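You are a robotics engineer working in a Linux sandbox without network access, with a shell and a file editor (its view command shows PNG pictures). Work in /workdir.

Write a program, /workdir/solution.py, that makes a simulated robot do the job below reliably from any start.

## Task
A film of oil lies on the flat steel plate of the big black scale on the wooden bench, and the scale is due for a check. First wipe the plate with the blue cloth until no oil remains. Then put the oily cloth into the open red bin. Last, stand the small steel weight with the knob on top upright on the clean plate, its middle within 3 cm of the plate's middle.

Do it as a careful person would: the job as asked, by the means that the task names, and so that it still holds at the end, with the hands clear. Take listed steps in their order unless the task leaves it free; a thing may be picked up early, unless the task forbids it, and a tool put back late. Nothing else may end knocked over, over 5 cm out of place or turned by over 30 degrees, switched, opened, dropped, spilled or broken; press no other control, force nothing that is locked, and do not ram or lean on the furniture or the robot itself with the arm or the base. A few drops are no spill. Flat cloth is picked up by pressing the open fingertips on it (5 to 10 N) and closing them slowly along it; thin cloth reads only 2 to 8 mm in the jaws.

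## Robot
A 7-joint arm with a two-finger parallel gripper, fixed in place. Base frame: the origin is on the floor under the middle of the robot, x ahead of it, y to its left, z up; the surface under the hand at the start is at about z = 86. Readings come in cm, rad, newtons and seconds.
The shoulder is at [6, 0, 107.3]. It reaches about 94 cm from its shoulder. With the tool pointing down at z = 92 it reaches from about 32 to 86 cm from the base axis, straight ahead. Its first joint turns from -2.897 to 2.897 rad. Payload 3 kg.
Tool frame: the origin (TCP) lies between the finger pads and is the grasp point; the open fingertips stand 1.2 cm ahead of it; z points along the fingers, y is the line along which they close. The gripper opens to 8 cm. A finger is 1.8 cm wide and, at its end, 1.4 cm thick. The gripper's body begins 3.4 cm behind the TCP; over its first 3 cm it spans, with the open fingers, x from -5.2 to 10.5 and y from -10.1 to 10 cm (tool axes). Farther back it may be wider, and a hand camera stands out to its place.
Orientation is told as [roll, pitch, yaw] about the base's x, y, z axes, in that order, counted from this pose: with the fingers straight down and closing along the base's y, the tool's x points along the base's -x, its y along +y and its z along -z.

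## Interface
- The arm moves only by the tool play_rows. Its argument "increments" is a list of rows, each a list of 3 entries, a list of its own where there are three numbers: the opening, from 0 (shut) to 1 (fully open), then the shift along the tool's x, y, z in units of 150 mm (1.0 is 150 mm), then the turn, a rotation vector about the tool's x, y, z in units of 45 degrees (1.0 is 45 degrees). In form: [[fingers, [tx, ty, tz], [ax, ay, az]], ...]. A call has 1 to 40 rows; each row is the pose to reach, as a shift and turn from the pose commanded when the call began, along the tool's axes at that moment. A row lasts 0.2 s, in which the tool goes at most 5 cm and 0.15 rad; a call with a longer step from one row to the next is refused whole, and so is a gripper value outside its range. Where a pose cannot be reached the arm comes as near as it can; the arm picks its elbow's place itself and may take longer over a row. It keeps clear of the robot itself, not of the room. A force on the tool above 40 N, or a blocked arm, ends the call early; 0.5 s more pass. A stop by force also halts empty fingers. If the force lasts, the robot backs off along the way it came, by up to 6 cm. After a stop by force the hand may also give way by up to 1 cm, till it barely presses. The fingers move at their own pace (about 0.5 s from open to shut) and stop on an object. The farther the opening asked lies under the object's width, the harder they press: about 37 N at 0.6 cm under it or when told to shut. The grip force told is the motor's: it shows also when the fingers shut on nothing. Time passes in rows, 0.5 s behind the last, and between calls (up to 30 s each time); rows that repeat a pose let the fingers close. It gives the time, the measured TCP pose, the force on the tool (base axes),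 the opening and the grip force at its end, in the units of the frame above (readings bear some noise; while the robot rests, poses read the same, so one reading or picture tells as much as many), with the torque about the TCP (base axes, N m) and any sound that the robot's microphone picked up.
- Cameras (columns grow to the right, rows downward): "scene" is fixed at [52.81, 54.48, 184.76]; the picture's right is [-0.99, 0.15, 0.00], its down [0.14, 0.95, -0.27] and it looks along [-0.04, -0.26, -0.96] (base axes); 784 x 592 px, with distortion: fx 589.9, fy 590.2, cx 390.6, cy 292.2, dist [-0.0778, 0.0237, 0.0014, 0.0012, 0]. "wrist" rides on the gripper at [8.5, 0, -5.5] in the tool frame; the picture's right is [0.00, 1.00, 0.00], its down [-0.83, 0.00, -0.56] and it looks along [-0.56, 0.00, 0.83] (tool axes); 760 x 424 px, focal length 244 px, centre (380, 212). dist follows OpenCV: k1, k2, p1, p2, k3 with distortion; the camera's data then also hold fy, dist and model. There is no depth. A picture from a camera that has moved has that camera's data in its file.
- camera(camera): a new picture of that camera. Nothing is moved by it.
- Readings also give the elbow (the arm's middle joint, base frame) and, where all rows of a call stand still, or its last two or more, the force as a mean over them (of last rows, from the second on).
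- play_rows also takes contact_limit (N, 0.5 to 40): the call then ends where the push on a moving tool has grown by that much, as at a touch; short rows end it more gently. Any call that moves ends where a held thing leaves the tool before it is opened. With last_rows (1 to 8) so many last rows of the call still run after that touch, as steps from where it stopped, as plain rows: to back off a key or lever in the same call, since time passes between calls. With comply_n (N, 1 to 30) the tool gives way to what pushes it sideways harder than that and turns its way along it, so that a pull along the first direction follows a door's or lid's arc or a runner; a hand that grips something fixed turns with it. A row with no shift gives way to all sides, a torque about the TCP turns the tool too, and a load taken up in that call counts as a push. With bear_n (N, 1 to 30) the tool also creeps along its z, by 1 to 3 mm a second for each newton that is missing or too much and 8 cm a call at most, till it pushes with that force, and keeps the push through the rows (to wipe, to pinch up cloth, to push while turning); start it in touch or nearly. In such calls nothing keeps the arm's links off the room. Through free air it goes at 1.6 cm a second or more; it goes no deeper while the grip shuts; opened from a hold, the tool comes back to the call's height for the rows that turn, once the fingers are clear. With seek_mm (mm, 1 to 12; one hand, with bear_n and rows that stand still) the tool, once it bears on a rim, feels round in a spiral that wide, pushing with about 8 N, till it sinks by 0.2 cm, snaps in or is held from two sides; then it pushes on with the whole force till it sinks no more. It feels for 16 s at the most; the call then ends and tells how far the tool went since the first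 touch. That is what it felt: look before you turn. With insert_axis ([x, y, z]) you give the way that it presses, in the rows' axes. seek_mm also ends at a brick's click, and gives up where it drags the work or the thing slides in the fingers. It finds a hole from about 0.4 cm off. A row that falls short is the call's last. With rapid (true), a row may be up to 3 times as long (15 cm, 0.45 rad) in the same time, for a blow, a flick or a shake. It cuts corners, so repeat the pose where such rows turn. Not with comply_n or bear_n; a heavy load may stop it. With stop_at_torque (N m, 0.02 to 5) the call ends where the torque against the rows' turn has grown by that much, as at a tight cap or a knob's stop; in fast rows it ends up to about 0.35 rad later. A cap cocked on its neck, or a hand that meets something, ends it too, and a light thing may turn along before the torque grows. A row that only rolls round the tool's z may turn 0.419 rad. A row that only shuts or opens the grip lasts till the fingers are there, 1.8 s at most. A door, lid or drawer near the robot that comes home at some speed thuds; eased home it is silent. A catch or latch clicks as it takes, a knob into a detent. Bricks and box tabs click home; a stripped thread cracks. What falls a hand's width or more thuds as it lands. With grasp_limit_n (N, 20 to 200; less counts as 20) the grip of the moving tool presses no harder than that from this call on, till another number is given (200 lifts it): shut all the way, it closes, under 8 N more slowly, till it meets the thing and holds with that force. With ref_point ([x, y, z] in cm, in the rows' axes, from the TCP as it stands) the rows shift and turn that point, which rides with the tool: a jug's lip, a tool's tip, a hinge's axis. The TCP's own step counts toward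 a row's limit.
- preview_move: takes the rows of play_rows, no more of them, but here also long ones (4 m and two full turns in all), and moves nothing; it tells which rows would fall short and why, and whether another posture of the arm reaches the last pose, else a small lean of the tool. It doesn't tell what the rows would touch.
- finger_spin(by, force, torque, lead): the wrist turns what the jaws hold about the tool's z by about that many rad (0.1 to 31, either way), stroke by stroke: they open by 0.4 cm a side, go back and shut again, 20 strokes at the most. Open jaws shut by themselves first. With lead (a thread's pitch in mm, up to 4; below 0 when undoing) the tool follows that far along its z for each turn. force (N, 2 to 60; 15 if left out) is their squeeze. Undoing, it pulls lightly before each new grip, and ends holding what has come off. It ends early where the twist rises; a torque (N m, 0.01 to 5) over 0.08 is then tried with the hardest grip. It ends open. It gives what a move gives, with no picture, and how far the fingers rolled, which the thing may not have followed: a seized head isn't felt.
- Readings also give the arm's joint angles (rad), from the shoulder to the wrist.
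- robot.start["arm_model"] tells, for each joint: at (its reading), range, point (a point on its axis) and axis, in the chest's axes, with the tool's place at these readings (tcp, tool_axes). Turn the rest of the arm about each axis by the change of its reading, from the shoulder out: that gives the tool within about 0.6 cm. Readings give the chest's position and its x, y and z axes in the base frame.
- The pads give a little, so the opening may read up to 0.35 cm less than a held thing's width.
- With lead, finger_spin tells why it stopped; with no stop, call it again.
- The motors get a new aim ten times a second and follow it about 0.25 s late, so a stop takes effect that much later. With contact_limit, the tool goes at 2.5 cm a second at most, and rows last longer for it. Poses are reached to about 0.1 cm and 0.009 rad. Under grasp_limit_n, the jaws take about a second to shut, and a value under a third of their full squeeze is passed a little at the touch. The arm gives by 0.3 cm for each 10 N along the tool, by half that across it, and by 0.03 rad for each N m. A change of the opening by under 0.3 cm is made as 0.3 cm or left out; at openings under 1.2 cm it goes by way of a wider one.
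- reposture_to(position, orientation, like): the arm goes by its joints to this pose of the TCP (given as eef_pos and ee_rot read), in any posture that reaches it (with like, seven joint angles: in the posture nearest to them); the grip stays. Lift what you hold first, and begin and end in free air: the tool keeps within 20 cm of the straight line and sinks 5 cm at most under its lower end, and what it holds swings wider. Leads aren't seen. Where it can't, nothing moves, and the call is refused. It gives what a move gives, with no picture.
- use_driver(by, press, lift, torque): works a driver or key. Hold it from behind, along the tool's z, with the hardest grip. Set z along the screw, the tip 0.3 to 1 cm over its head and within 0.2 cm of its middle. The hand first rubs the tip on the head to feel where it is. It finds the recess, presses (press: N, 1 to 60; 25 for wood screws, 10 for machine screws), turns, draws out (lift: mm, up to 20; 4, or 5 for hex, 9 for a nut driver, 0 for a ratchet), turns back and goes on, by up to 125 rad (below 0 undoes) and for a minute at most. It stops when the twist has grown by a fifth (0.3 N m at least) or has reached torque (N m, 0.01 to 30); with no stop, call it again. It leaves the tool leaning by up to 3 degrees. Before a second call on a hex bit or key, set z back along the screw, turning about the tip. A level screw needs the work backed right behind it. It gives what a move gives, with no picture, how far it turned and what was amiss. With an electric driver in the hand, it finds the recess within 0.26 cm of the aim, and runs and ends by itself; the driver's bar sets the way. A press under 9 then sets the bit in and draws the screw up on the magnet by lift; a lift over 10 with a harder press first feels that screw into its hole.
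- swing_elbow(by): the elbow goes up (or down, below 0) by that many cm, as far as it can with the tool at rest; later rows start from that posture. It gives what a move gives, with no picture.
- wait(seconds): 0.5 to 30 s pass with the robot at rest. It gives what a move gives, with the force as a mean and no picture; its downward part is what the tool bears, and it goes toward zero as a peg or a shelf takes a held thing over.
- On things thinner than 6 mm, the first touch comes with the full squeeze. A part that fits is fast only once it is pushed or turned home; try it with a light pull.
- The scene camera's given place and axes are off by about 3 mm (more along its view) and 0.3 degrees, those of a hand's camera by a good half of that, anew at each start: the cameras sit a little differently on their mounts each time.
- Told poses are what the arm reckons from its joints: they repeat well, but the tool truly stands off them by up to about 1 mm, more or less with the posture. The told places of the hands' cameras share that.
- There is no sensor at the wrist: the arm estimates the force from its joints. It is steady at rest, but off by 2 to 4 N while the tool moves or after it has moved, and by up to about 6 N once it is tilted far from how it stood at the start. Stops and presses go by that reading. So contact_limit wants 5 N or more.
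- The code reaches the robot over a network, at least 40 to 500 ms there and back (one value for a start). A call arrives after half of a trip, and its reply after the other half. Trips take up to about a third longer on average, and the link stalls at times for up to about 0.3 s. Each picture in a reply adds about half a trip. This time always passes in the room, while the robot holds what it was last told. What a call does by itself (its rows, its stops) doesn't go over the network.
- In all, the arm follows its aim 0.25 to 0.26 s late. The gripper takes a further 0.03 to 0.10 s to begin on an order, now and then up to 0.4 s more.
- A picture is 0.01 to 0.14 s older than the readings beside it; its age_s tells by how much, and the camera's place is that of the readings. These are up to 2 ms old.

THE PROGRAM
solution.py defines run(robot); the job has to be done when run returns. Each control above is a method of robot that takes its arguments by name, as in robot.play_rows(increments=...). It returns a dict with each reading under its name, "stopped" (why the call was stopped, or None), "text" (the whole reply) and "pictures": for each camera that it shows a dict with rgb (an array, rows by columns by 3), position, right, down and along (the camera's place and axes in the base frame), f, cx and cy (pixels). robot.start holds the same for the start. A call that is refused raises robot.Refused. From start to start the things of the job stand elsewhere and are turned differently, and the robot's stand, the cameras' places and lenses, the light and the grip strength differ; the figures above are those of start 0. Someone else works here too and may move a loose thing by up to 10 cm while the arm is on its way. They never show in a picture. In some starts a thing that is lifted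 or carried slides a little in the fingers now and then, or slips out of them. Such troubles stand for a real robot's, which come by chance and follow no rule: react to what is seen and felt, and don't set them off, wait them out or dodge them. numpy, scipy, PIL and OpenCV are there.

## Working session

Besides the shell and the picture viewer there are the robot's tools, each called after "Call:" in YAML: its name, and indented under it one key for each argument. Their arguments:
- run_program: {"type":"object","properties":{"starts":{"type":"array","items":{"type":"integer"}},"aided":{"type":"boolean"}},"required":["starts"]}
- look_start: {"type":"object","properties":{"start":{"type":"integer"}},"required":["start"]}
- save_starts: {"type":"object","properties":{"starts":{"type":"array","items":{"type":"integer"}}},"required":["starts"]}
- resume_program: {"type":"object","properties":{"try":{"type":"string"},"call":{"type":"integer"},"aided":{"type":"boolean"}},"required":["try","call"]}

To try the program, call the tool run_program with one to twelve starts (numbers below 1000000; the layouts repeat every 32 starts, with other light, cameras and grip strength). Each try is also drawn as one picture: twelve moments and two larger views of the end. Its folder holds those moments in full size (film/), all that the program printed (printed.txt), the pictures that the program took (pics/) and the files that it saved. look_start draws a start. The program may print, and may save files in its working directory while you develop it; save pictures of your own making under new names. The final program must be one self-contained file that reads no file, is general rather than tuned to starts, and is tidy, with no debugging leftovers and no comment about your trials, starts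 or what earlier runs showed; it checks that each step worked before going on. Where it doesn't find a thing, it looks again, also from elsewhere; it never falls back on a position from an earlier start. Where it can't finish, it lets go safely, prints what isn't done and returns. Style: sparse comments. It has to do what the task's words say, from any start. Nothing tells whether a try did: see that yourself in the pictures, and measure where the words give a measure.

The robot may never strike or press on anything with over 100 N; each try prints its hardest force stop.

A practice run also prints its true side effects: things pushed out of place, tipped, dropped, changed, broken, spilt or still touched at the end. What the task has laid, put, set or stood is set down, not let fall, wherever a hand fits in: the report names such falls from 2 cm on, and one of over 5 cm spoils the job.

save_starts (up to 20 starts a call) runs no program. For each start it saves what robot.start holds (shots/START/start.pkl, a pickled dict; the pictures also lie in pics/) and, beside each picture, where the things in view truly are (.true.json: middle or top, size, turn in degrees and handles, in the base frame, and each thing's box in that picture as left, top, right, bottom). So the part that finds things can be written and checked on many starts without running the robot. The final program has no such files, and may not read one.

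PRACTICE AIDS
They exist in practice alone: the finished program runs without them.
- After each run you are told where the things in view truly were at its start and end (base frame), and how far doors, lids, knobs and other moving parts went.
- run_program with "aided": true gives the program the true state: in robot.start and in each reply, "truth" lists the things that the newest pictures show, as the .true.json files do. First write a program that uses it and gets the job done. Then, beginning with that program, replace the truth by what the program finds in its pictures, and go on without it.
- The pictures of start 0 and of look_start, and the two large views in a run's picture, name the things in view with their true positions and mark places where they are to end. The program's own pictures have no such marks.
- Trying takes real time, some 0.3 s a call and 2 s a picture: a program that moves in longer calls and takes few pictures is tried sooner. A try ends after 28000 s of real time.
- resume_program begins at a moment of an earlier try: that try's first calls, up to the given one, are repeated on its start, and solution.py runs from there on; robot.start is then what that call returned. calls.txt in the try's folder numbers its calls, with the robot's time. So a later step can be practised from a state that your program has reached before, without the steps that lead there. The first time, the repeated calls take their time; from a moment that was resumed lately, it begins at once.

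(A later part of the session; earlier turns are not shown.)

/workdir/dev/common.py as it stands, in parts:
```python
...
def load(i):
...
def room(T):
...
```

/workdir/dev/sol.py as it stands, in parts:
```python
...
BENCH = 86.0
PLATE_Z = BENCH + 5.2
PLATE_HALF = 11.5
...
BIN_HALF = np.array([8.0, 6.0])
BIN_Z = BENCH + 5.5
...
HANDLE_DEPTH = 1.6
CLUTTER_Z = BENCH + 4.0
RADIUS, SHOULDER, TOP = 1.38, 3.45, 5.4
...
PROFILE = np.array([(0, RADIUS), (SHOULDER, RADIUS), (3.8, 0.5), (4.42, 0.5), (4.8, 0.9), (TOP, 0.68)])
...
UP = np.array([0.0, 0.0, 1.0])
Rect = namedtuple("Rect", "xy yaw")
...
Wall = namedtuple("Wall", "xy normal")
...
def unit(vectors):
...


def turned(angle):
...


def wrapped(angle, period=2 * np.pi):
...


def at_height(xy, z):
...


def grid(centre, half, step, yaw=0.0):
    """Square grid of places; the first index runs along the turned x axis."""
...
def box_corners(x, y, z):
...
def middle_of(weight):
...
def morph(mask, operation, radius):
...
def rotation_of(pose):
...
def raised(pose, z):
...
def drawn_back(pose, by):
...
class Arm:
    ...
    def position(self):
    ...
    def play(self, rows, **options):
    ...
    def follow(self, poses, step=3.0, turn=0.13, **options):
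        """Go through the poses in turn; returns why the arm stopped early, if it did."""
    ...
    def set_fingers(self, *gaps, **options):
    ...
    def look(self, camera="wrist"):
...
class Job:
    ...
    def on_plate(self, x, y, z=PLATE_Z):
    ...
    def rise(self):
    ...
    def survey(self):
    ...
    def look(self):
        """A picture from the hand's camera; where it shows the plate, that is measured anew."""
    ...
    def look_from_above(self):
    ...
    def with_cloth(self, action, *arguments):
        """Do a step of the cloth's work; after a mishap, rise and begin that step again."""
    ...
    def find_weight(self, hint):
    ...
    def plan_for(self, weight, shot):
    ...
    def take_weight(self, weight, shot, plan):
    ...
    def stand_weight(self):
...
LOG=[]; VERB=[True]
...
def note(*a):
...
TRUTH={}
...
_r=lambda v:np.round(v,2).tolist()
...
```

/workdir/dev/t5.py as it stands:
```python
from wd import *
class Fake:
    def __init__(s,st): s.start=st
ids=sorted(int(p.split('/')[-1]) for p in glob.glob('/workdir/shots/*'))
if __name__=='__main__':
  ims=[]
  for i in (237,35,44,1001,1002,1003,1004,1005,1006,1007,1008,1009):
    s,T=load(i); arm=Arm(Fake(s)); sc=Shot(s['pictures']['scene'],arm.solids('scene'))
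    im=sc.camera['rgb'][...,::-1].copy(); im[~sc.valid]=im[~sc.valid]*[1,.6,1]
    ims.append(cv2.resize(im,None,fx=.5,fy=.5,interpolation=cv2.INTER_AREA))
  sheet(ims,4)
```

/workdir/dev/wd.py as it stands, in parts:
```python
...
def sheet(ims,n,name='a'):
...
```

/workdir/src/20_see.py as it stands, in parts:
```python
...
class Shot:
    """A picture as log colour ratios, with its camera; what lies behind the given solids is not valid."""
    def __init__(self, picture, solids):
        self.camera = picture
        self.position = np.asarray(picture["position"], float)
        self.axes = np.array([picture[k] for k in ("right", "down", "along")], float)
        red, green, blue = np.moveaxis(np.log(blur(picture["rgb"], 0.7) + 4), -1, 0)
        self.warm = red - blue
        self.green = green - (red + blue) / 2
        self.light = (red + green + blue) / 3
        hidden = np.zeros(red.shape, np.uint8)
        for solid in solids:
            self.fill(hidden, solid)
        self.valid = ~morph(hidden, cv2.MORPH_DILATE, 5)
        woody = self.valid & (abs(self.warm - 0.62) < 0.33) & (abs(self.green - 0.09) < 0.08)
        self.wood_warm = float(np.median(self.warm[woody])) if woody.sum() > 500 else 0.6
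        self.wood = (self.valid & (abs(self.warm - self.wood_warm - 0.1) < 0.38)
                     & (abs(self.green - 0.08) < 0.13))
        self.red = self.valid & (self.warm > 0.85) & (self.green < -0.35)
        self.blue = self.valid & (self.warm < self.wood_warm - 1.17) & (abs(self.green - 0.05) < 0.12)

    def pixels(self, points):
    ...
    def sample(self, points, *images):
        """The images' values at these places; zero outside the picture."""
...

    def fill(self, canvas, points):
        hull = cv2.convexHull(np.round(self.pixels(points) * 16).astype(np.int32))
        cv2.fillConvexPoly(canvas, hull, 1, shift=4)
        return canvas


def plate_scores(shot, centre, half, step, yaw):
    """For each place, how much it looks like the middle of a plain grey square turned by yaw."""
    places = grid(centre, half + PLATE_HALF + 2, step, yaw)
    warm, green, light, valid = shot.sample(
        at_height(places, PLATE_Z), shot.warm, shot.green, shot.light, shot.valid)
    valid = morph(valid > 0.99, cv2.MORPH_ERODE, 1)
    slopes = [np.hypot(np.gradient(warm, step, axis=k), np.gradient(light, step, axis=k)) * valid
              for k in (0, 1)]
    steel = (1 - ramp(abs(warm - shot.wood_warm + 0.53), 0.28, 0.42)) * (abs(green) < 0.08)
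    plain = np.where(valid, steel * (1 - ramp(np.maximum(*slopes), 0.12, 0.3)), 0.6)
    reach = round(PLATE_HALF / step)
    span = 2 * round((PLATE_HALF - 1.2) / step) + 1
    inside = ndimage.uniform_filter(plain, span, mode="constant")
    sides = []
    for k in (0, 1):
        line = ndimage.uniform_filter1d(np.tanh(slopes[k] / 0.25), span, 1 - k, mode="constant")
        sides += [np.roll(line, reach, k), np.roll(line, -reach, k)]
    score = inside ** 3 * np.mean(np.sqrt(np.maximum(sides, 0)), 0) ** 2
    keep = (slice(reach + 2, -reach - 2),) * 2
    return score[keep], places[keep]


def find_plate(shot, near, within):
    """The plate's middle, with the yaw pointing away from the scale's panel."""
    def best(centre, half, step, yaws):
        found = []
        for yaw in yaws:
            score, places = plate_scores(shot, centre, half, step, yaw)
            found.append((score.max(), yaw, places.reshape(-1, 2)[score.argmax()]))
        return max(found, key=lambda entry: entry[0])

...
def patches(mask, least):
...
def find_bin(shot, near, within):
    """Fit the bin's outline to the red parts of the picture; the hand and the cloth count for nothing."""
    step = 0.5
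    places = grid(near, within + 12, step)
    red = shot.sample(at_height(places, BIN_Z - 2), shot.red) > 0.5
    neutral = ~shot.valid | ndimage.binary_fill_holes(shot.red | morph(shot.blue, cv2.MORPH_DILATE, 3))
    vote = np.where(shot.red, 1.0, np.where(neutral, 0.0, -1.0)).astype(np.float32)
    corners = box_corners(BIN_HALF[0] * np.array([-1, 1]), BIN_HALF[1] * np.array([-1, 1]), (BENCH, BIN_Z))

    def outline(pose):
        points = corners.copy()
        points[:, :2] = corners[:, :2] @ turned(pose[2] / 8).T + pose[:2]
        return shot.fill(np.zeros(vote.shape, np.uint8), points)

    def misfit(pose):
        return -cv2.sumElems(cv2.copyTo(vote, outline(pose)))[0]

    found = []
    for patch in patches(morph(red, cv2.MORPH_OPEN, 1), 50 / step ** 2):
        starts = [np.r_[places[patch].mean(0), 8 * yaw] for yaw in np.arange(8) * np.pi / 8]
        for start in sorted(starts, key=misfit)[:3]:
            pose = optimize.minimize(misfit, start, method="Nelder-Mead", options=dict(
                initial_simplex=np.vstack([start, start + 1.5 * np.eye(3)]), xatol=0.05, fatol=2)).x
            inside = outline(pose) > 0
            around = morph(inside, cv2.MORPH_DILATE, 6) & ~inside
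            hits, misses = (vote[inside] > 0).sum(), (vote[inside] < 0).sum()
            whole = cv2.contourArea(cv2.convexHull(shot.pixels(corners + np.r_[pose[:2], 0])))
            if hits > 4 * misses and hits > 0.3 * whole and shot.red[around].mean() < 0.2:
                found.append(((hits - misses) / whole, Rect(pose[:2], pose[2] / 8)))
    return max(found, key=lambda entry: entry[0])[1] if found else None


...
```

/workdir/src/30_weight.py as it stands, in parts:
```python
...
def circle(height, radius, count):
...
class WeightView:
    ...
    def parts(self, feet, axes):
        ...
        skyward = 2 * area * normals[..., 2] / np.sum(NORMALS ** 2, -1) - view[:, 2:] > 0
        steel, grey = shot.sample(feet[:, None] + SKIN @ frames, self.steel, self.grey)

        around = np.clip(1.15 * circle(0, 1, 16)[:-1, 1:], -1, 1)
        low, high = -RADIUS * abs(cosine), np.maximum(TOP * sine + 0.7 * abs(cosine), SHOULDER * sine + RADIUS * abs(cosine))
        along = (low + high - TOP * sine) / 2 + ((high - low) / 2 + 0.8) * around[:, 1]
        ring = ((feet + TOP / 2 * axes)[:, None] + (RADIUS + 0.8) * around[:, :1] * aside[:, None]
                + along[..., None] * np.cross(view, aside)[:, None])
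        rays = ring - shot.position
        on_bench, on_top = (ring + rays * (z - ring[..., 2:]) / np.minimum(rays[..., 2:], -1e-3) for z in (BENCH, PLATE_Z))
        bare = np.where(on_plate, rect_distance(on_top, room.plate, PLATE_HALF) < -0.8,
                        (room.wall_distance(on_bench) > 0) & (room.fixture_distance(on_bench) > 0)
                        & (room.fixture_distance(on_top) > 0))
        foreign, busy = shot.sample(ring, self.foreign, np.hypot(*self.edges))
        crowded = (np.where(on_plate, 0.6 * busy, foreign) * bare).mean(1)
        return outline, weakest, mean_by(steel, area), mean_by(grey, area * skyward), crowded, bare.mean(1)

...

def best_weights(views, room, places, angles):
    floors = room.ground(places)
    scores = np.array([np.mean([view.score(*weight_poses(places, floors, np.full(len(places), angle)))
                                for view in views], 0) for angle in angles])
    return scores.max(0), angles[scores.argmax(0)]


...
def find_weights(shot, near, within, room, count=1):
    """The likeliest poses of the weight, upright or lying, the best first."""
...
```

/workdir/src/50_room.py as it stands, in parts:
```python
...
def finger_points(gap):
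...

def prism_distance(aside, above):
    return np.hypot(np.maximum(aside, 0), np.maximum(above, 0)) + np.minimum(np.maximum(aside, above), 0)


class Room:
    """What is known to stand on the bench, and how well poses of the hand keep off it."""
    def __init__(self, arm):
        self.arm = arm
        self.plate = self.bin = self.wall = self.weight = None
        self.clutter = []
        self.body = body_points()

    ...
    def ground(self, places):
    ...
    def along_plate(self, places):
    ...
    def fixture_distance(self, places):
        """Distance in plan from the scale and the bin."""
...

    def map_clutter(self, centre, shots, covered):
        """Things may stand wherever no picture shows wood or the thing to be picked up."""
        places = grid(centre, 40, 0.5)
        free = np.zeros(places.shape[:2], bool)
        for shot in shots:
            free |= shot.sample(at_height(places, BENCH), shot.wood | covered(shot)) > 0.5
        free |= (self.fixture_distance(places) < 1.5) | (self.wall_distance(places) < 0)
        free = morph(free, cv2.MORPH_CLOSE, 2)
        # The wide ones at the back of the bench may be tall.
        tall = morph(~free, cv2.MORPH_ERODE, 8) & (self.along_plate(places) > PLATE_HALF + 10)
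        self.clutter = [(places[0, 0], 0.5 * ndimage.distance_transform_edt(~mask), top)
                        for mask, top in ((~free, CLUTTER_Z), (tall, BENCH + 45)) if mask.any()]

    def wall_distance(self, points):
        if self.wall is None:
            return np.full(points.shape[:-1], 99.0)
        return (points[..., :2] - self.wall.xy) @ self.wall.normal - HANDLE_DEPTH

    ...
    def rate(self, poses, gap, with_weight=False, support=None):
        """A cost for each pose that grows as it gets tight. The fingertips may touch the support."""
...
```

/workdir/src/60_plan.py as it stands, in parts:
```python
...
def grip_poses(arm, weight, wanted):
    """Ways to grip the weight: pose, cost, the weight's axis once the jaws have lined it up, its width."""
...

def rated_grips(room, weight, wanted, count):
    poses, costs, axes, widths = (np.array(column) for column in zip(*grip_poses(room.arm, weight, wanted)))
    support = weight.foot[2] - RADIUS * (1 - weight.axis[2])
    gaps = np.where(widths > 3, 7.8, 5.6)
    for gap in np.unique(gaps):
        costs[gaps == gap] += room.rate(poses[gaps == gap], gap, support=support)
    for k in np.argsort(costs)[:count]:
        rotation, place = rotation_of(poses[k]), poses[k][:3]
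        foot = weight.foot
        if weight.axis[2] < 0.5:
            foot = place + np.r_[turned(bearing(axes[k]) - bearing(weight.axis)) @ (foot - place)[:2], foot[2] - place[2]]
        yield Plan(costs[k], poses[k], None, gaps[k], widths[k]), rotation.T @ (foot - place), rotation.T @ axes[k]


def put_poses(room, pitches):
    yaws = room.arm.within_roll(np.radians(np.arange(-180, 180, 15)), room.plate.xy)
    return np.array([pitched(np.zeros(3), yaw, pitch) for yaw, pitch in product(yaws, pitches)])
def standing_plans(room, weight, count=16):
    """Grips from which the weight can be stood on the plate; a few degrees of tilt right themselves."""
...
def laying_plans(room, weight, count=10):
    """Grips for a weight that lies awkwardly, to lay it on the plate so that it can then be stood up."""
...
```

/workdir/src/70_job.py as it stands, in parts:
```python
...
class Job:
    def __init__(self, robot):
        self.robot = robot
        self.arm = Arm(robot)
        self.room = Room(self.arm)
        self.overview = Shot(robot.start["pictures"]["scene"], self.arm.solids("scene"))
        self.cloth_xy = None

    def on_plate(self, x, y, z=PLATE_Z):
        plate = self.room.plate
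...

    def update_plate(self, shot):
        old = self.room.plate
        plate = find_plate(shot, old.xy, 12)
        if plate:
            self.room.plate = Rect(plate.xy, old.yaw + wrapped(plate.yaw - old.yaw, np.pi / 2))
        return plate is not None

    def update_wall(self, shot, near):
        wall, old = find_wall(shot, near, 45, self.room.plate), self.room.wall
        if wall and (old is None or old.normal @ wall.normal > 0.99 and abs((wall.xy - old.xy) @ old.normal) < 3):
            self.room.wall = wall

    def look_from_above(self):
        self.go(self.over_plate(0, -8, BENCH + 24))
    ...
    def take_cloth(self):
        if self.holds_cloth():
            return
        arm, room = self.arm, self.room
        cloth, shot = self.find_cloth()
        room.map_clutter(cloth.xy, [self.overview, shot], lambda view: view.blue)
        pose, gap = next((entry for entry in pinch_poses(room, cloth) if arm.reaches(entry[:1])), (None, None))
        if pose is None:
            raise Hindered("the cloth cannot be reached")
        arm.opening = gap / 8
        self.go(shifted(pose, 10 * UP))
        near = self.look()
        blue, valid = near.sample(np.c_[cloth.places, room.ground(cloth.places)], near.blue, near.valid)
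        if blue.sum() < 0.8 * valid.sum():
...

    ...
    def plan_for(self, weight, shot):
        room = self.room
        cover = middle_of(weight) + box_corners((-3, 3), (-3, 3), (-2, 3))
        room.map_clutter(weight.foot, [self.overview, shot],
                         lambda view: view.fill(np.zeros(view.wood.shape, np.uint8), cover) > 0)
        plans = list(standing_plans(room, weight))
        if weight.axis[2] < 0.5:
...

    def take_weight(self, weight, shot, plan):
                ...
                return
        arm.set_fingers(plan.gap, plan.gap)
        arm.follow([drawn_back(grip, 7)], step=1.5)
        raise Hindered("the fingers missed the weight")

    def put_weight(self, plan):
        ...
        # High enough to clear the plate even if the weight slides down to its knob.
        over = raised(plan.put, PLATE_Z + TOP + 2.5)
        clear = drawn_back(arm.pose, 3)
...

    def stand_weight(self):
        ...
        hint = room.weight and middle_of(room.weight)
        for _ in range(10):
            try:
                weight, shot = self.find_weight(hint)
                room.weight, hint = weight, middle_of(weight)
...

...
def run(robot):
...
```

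View /workdir/out/a.png

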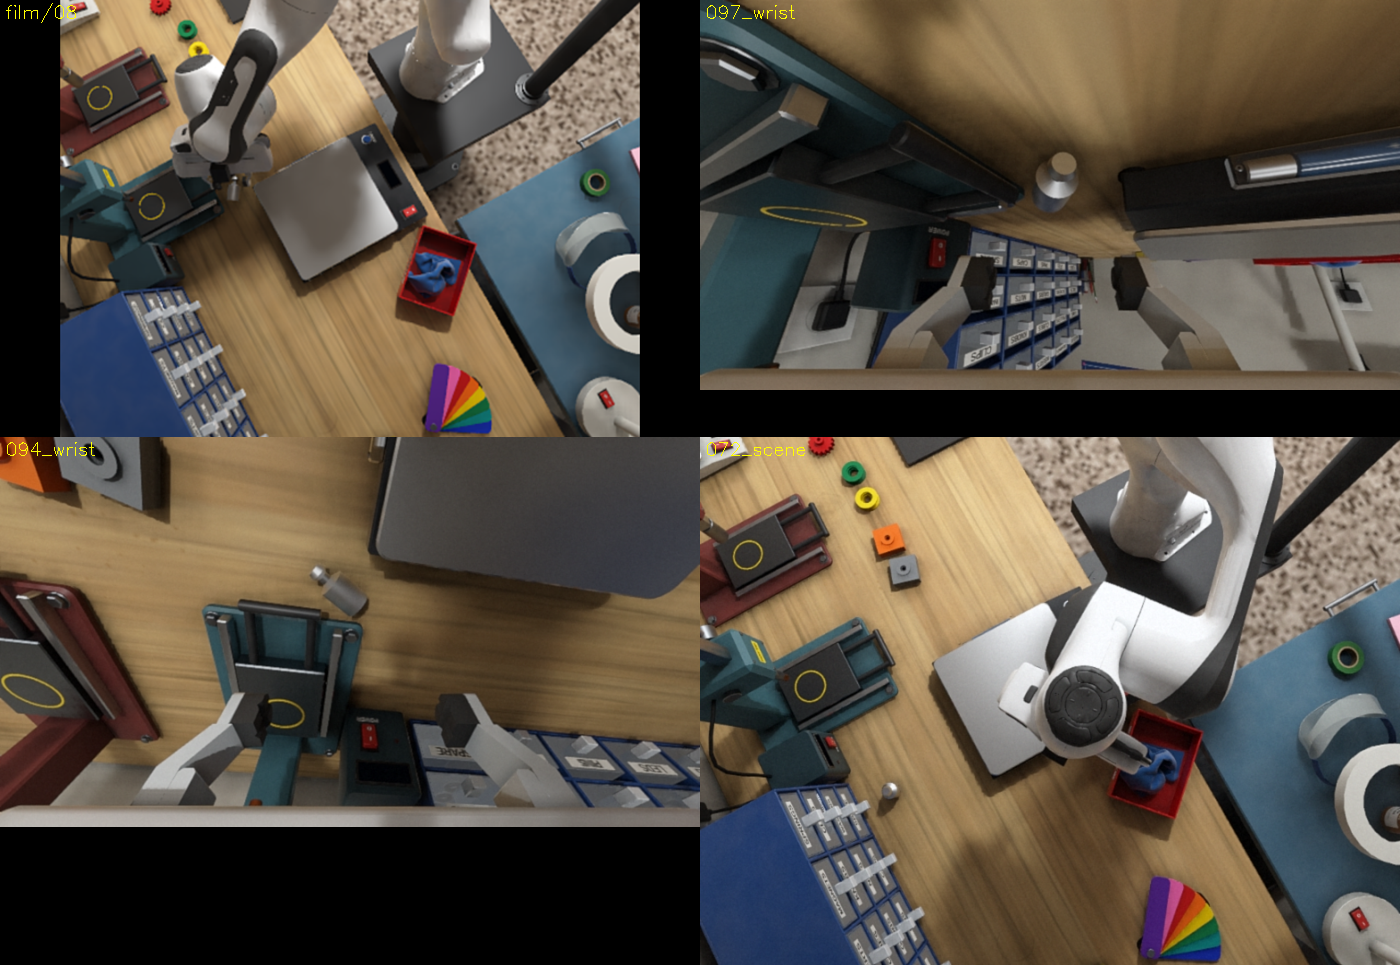

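```bash
cd /workdir; python - <<'E'
p='src/50_room.py'; s=open(p).read()
old=s[s.index("    def map_clutter("):s.index("    def wall_distance(")]
new='''    def map_clutter(self, shots, thing):
        """Things may stand, or overhang, wherever no picture shows the bench or the thing to be picked up."""
        places = grid(thing.mean(0), 40, 0.5)
        known = (self.fixture_distance(places) < 1.5) | (self.wall_distance(places) < 0)
        fixtures = [rect_corners(self.plate, PLATE_HALF + 1, PLATE_Z)]
        if self.bin:
            fixtures.append(rect_corners(self.bin, BIN_HALF + 0.5, BIN_Z))
        low, high = known.copy(), known.copy()
        for shot in shots:
            low |= shot.sample(at_height(places, BENCH), shot.wood | shot.silhouette(thing)) > 0.5
            raised_places = at_height(places, CLUTTER_Z - 1)
            high |= shot.sample(raised_places, shot.wood | shot.silhouette(thing, *fixtures)) > 0.5
            high |= self.wall_distance(shot.behind(raised_places, BENCH)) < -HANDLE_DEPTH
        low, high = (morph(free, cv2.MORPH_CLOSE, radius) for free, radius in ((low, 2), (high, 1)))
        # The wide ones at the back of the bench may be tall.
        tall = morph(~low, cv2.MORPH_ERODE, 8) & (self.along_plate(places) > PLATE_HALF + 10)
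        self.clutter = [(places[0, 0], 0.5 * ndimage.distance_transform_edt(~mask), top)
                        for mask, top in ((~(low & high), CLUTTER_Z), (tall, BENCH + 45)) if mask.any()]

'''
s=s.replace(old,new)
s=s.replace('''def prism_distance(''','''def rect_corners(rect, half, top):
    corners = box_corners((-1, 1), (-1, 1), (BENCH, top))
    corners[:, :2] = (corners[:, :2] * half) @ turned(rect.yaw).T + rect.xy
    return corners


def prism_distance(''')
s=s.replace("        self.clutter = []\n","        self.clutter, self.blocked = [], []\n")
open(p,'w').write(s)

p='src/20_see.py'; s=open(p).read()
old=s[s.index("    def fill(self, canvas, points):"):s.index("def plate_scores")]
new='''    def silhouette(self, *solids):
        canvas = np.zeros(self.warm.shape, np.uint8)
        for points in solids:
            hull = cv2.convexHull(np.round(self.pixels(points) * 16).astype(np.int32))
            cv2.fillConvexPoly(canvas, hull, 1, shift=4)
        return canvas > 0

    def behind(self, points, z):
        """Where the lines of sight through these points come down to a height."""
        rays = points - self.position
        return points + rays * (z - points[..., 2:]) / np.minimum(rays[..., 2:], -1e-3)


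'''
s=s.replace(old,new)
s=s.replace('''        hidden = np.zeros(red.shape, np.uint8)
        for solid in solids:
            self.fill(hidden, solid)
        self.valid = ~morph(hidden, cv2.MORPH_DILATE, 5)
''','''        self.valid = ~morph(self.silhouette(*solids), cv2.MORPH_DILATE, 5)
''')
old=s[s.index("    corners = box_corners(BIN_HALF[0]"):s.index("    found = []\n    for patch in patches(morph(red")]
new='''
    def corners(pose):
        return rect_corners(Rect(pose[:2], pose[2] / 8), BIN_HALF, BIN_Z)

    def misfit(pose):
        return -vote[shot.silhouette(corners(pose))].sum()

'''
s=s.replace(old,new)
s=s.replace("inside = outline(pose) > 0","inside = shot.silhouette(corners(pose))")
s=s.replace("shot.pixels(corners + np.r_[pose[:2], 0])","shot.pixels(corners(pose))")
open(p,'w').write(s)

p='src/30_weight.py'; s=open(p).read()
s=s.replace('''        rays = ring - shot.position
        on_bench, on_top = (ring + rays * (z - ring[..., 2:]) / np.minimum(rays[..., 2:], -1e-3) for z in (BENCH, PLATE_Z))
''','''        on_bench, on_top = shot.behind(ring, BENCH), shot.behind(ring, PLATE_Z)
''')
s=s.replace('''def best_weights(''','''def weight_hull(weight, margin):
    aside = unit(np.cross(weight.axis, UP if weight.axis[2] < 0.5 else [1, 0, 0]))
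    rings = [circle(height, radius + margin, 12)
             for height, radius in ((-margin, RADIUS), PROFILE[1], (TOP + margin, PROFILE[4, 1]))]
    return weight.foot + np.vstack(rings) @ [weight.axis, aside, np.cross(weight.axis, aside)]


def best_weights(''')
open(p,'w').write(s)

p='src/60_plan.py'; s=open(p).read()
old=s[s.index("def rated_grips("):s.index("    for k in np.argsort(costs)[:count]:")]
new='''def rated_grips(room, weight, wanted, count):
    poses, costs, axes, widths = (np.array(column) for column in zip(*grip_poses(room.arm, weight, wanted)))
    support = weight.foot[2] - RADIUS * (1 - weight.axis[2])
    gaps, tightness = np.zeros(len(poses)), np.full(len(poses), np.inf)
    for width, gap, extra in ((2 * RADIUS, 5.6, 0), (2 * RADIUS, 4.2, 0.4), (TOP, 7.8, 0), (TOP, 6.8, 0.4)):
        chosen = np.flatnonzero(widths == width)
        if len(chosen):
            cost = room.rate(poses[chosen], gap, support=support) + extra
            gaps[chosen[cost < tightness[chosen]]] = gap
            tightness[chosen] = np.minimum(tightness[chosen], cost)
    costs += tightness
    for pose in room.blocked:
        unlike = (np.sum((poses - pose)[:, :3] ** 2, 1) / 9 + np.sum((poses - pose)[:, 4:] ** 2, 1) / 0.3
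                  + wrapped(poses[:, 3] - pose[3], np.pi) ** 2 / 0.2)
        costs += 6 * np.exp(-unlike)
'''
s=s.replace(old,new)
open(p,'w').write(s)

p='src/70_job.py'; s=open(p).read()
s=s.replace("room.map_clutter(cloth.xy, [self.overview, shot], lambda view: view.blue)",
            "room.map_clutter([self.overview, shot], np.c_[cloth.places, room.ground(cloth.places)])")
old=s[s.index("        cover = middle_of(weight) + box_corners"):s.index("        plans = list(standing_plans")]
s=s.replace(old,"        room.map_clutter([self.overview, shot], weight_hull(weight, 0.4))\n")
s=s.replace('''        arm.set_fingers(plan.gap, plan.gap)
        arm.follow([drawn_back(grip, 7)], step=1.5)
''','''        self.room.blocked.append(grip)
        arm.set_fingers(plan.gap, plan.gap)
        arm.follow([drawn_back(grip, 7)], step=1.5)
''')
s=s.replace("over = raised(plan.put, PLATE_Z + TOP + 2.5)","over = raised(plan.put, PLATE_Z + TOP + 1.4)")
s=s.replace("for _ in range(10):\n            try:\n                weight, shot","for _ in range(16):\n            try:\n                weight, shot")
old=s[s.index("    def update_plate(self, shot):"):s.index("    def update_wall")]
new='''    def update_plate(self, shot):
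        """Take the median of the sightings that agree with the newest one."""
        old = self.room.plate
        plate = find_plate(shot, old.xy, 12)
        if plate:
            seen = np.r_[plate.xy, old.yaw + wrapped(plate.yaw - old.yaw, np.pi / 2)]
            self.sightings = [other for other in self.sightings
                              if np.linalg.norm((other - seen) * [1, 1, PLATE_HALF]) < 1.6] + [seen]
            middle = np.median(self.sightings, 0)
            self.room.plate = Rect(middle[:2], middle[2])
        return plate is not None

'''
s=s.replace(old,new)
s=s.replace("        self.cloth_xy = None\n\n    def on_plate","        self.sightings = []\n        self.cloth_xy = None\n\n    def on_plate")
open(p,'w').write(s)
E
bash dev/build.sh; cd dev; cat > t9.py <<'E'
from t5 import *
import sys,re,time
def pics(run):
    L=pickle.load(open(f'/workdir/runs/{run}/log.pkl','rb')); P=[e for e in L if e['kind']=='pic']
    return P
def case(run,ov,k,plate,wall,bin_,near):
    P=pics(run); s,T=load(int(run.split('start')[1])%32); arm=Arm(Fake(s)); r=Room(arm); r.plate=Rect(np.array(plate),0.); r.wall=Wall(np.array([plate[0]+36.,0]),np.array([-1.,0]))
    o=Shot(P[ov]['pic'],P[ov]['solids']); sh=Shot(P[k]['pic'],P[k]['solids']); r.bin=find_bin(o,r.plate.xy,50)
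    w=find_weights(sh,np.array(near),6,r)[0]
    t=time.time(); r.map_clutter([o,sh],weight_hull(w,.4))
    plans=list(standing_plans(r,w))+(list(laying_plans(r,w)) if w.axis[2]<.5 else [])
    p=min(plans,key=lambda e:e.cost); print(run,round(p.cost,2),p.grip.round(2),p.put.round(2),p.gap,round(time.time()-t,1))
    g=grid(middle_of(w),20,.08)[::-1,::-1]; im=np.dstack(sh.sample(at_height(g,BENCH+2),*np.moveaxis(sh.camera['rgb'],-1,0)))[...,::-1].astype(np.uint8).copy()
    for (corner,d,top),col in zip(r.clutter,((0,255,0),(255,0,255))):
        m=ndimage.map_coordinates(d,np.moveaxis((g-corner)/.5,-1,0),order=1,cval=9)<.25
        cv2.drawContours(im,cv2.findContours(m.astype(np.uint8),cv2.RETR_LIST,cv2.CHAIN_APPROX_NONE)[0],-1,col,1)
    for pts,col in ((finger_points(p.gap),(0,0,255)),(r.body,(255,255,0))):
        for q in pts@rotation_of(p.grip).T+p.grip[:3]:
            if q[2]<94: cv2.circle(im,(int((g[0,0,1]-q[1])/.08),int((g[0,0,0]-q[0])/.08)),2,col,-1)
    return im
if __name__=='__main__':
    ims=[case('021_start246',9,13,[46.6,21.],0,0,[62.5,7.3]),case('021_start246',9,10,[46.6,21.],0,0,[75.6,26]),case('021_start242',9,10,[46.6,21.],0,0,[75.3,16.5]),case('021_start243',9,10,[46.6,21.],0,0,[72.6,15.5])]
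    sheet(ims,2)
E
grep '# pic' ../runs/021_start24[236]/trace.txt | grep scene; python t9.py
```

```text
../runs/021_start242/trace.txt:# pic scene 9
../runs/021_start243/trace.txt:# pic scene 9
../runs/021_start246/trace.txt:# pic scene 9
021_start246 2.02 [ 6.260e+01  7.350e+00  8.756e+01 -5.200e-01 -6.000e-02  3.000e-02] [ 4.660e+01  2.100e+01  9.276e+01  0.000e+00 -7.000e-02 -0.000e+00] 7.8 1.9
021_start246 0.48 [75.55 26.15 88.6   0.    0.42  0.  ] [46.6  21.   93.8   1.57  0.    0.42] 5.6 1.6
021_start242 0.75 [74.85 16.2  88.6  -0.26  0.47 -0.13] [46.6  21.   93.8   1.83 -0.13  0.47] 5.6 1.2
021_start243 0.56 [72.55 15.4  88.6  -0.35  0.33 -0.12] [46.6  21.   93.8   1.57  0.    0.35] 5.6 1.4
```

View /workdir/out/a.png

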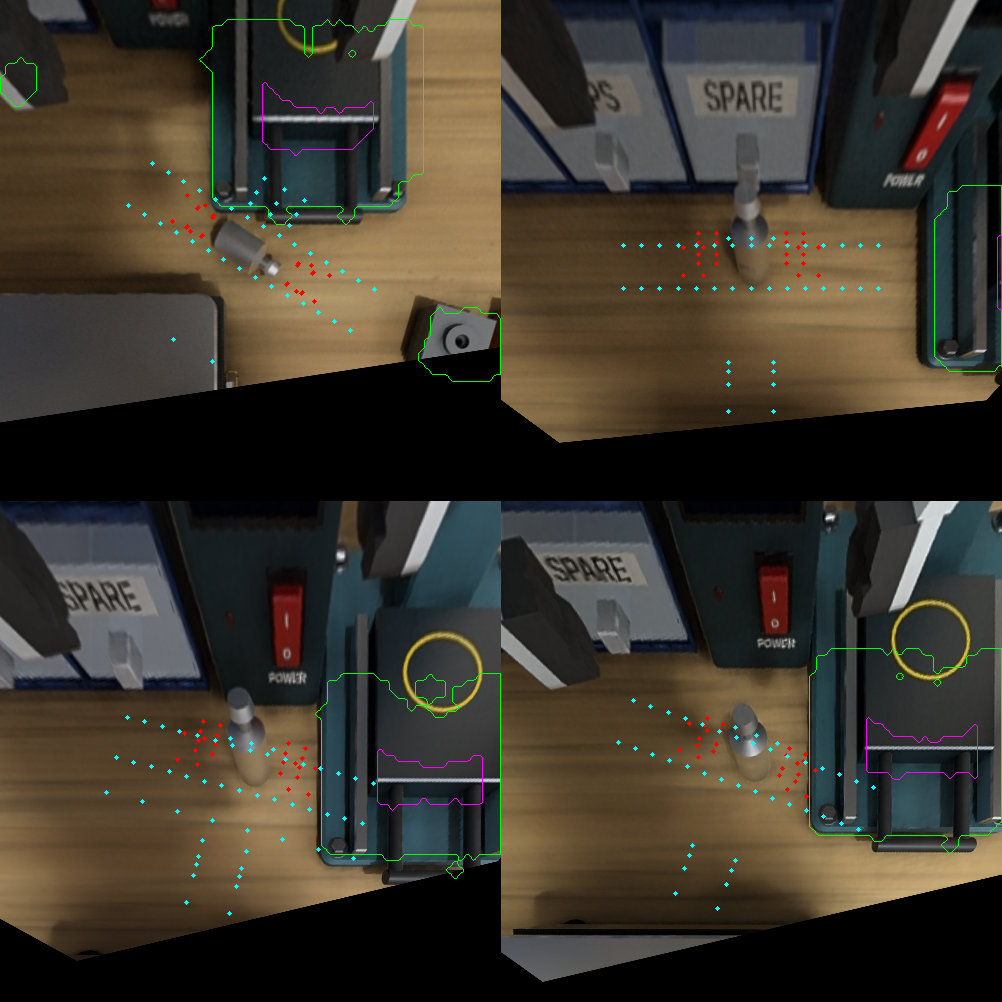

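```bash
cd /workdir; cat > dev/drop.py <<'E'

import time as _time
def run(robot):
    job=Job(robot); arm,room=job.arm,job.room
    rng=np.random.default_rng(int(abs(arm.position[0]*1000+arm.position[1]*37))+SEED)
    def truth():
        arm.look('scene'); t=TRUTH.get('check weight')
        return t and (_r((np.array(t['centre'][:2])-room.plate.xy)@turned(room.plate.yaw)),round(t['centre'][2],1),round(t['tilt']))
    try:
        job.survey(); job.with_cloth(job.take_cloth); job.with_cloth(job.bin_cloth)
        job.stand_weight()
        for n in range(DROPS):
            for _ in range(4):
                try:
                    w,shot=job.find_weight(job.on_plate(0,0)); room.weight=w
                    plan=job.plan_for(w,shot); job.take_weight(w,shot,plan); break
                except Hindered as e: print('harness',e)
            room.weight=None
            start=np.array([rng.uniform(20,27),rng.uniform(-6,36)]); u=-unit(start); f=rng.uniform(0.2,1.0)
            z=PLATE_Z+TOP+1.4; at=lambda p:np.r_[job.on_plate(*p,z),arm.pose[3:]]
            P=start*f; Q=P-u*min(5,np.linalg.norm(start-P)+.5)
            if not (arm.follow([raised(arm.pose,z)],step=1.5) or arm.follow([at(Q)],step=2.5)):
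                rows=[r for _,r in arm.rows([at(P),at(P+u*5)],2.5,.13)]
                for r in rows[max(0,len(rows)-3):]: r[0]=0.55
                arm.play(rows); arm.opening=.55
            job.rise(); robot.wait(seconds=2); t0=arm.state['time_s']
            note('DROP',n)
            try:
                _fw=job.find_weight; first=[]
                def fw(hint):
                    r=_fw(arm.position if not first else hint); first.append(TRUTH.get('check weight')); return r
                job.find_weight=fw
                job.stand_weight(); res='ok'
            except Failed as e: res='FAILED '+str(e)
            finally: job.find_weight=_fw
            t=first and first[0]
            print('drop',n,'at',_r(P),'->',t and (_r((np.array(t['centre'][:2])-room.plate.xy)@turned(room.plate.yaw)),round(t['centre'][2],1),round(t['tilt'])),res,len(first),'finds',round(arm.state['time_s']-t0),'s, end',TRUTH.get('check weight',{}).get('centre'))
            if res!='ok': job.look_from_above(); break
    finally: pickle.dump(LOG,open('log.pkl','wb'))
E
(cat dev/sol.py; echo "SEED=1; DROPS=6"; cat dev/drop.py) > solution.py
```

```text
(no output)
```

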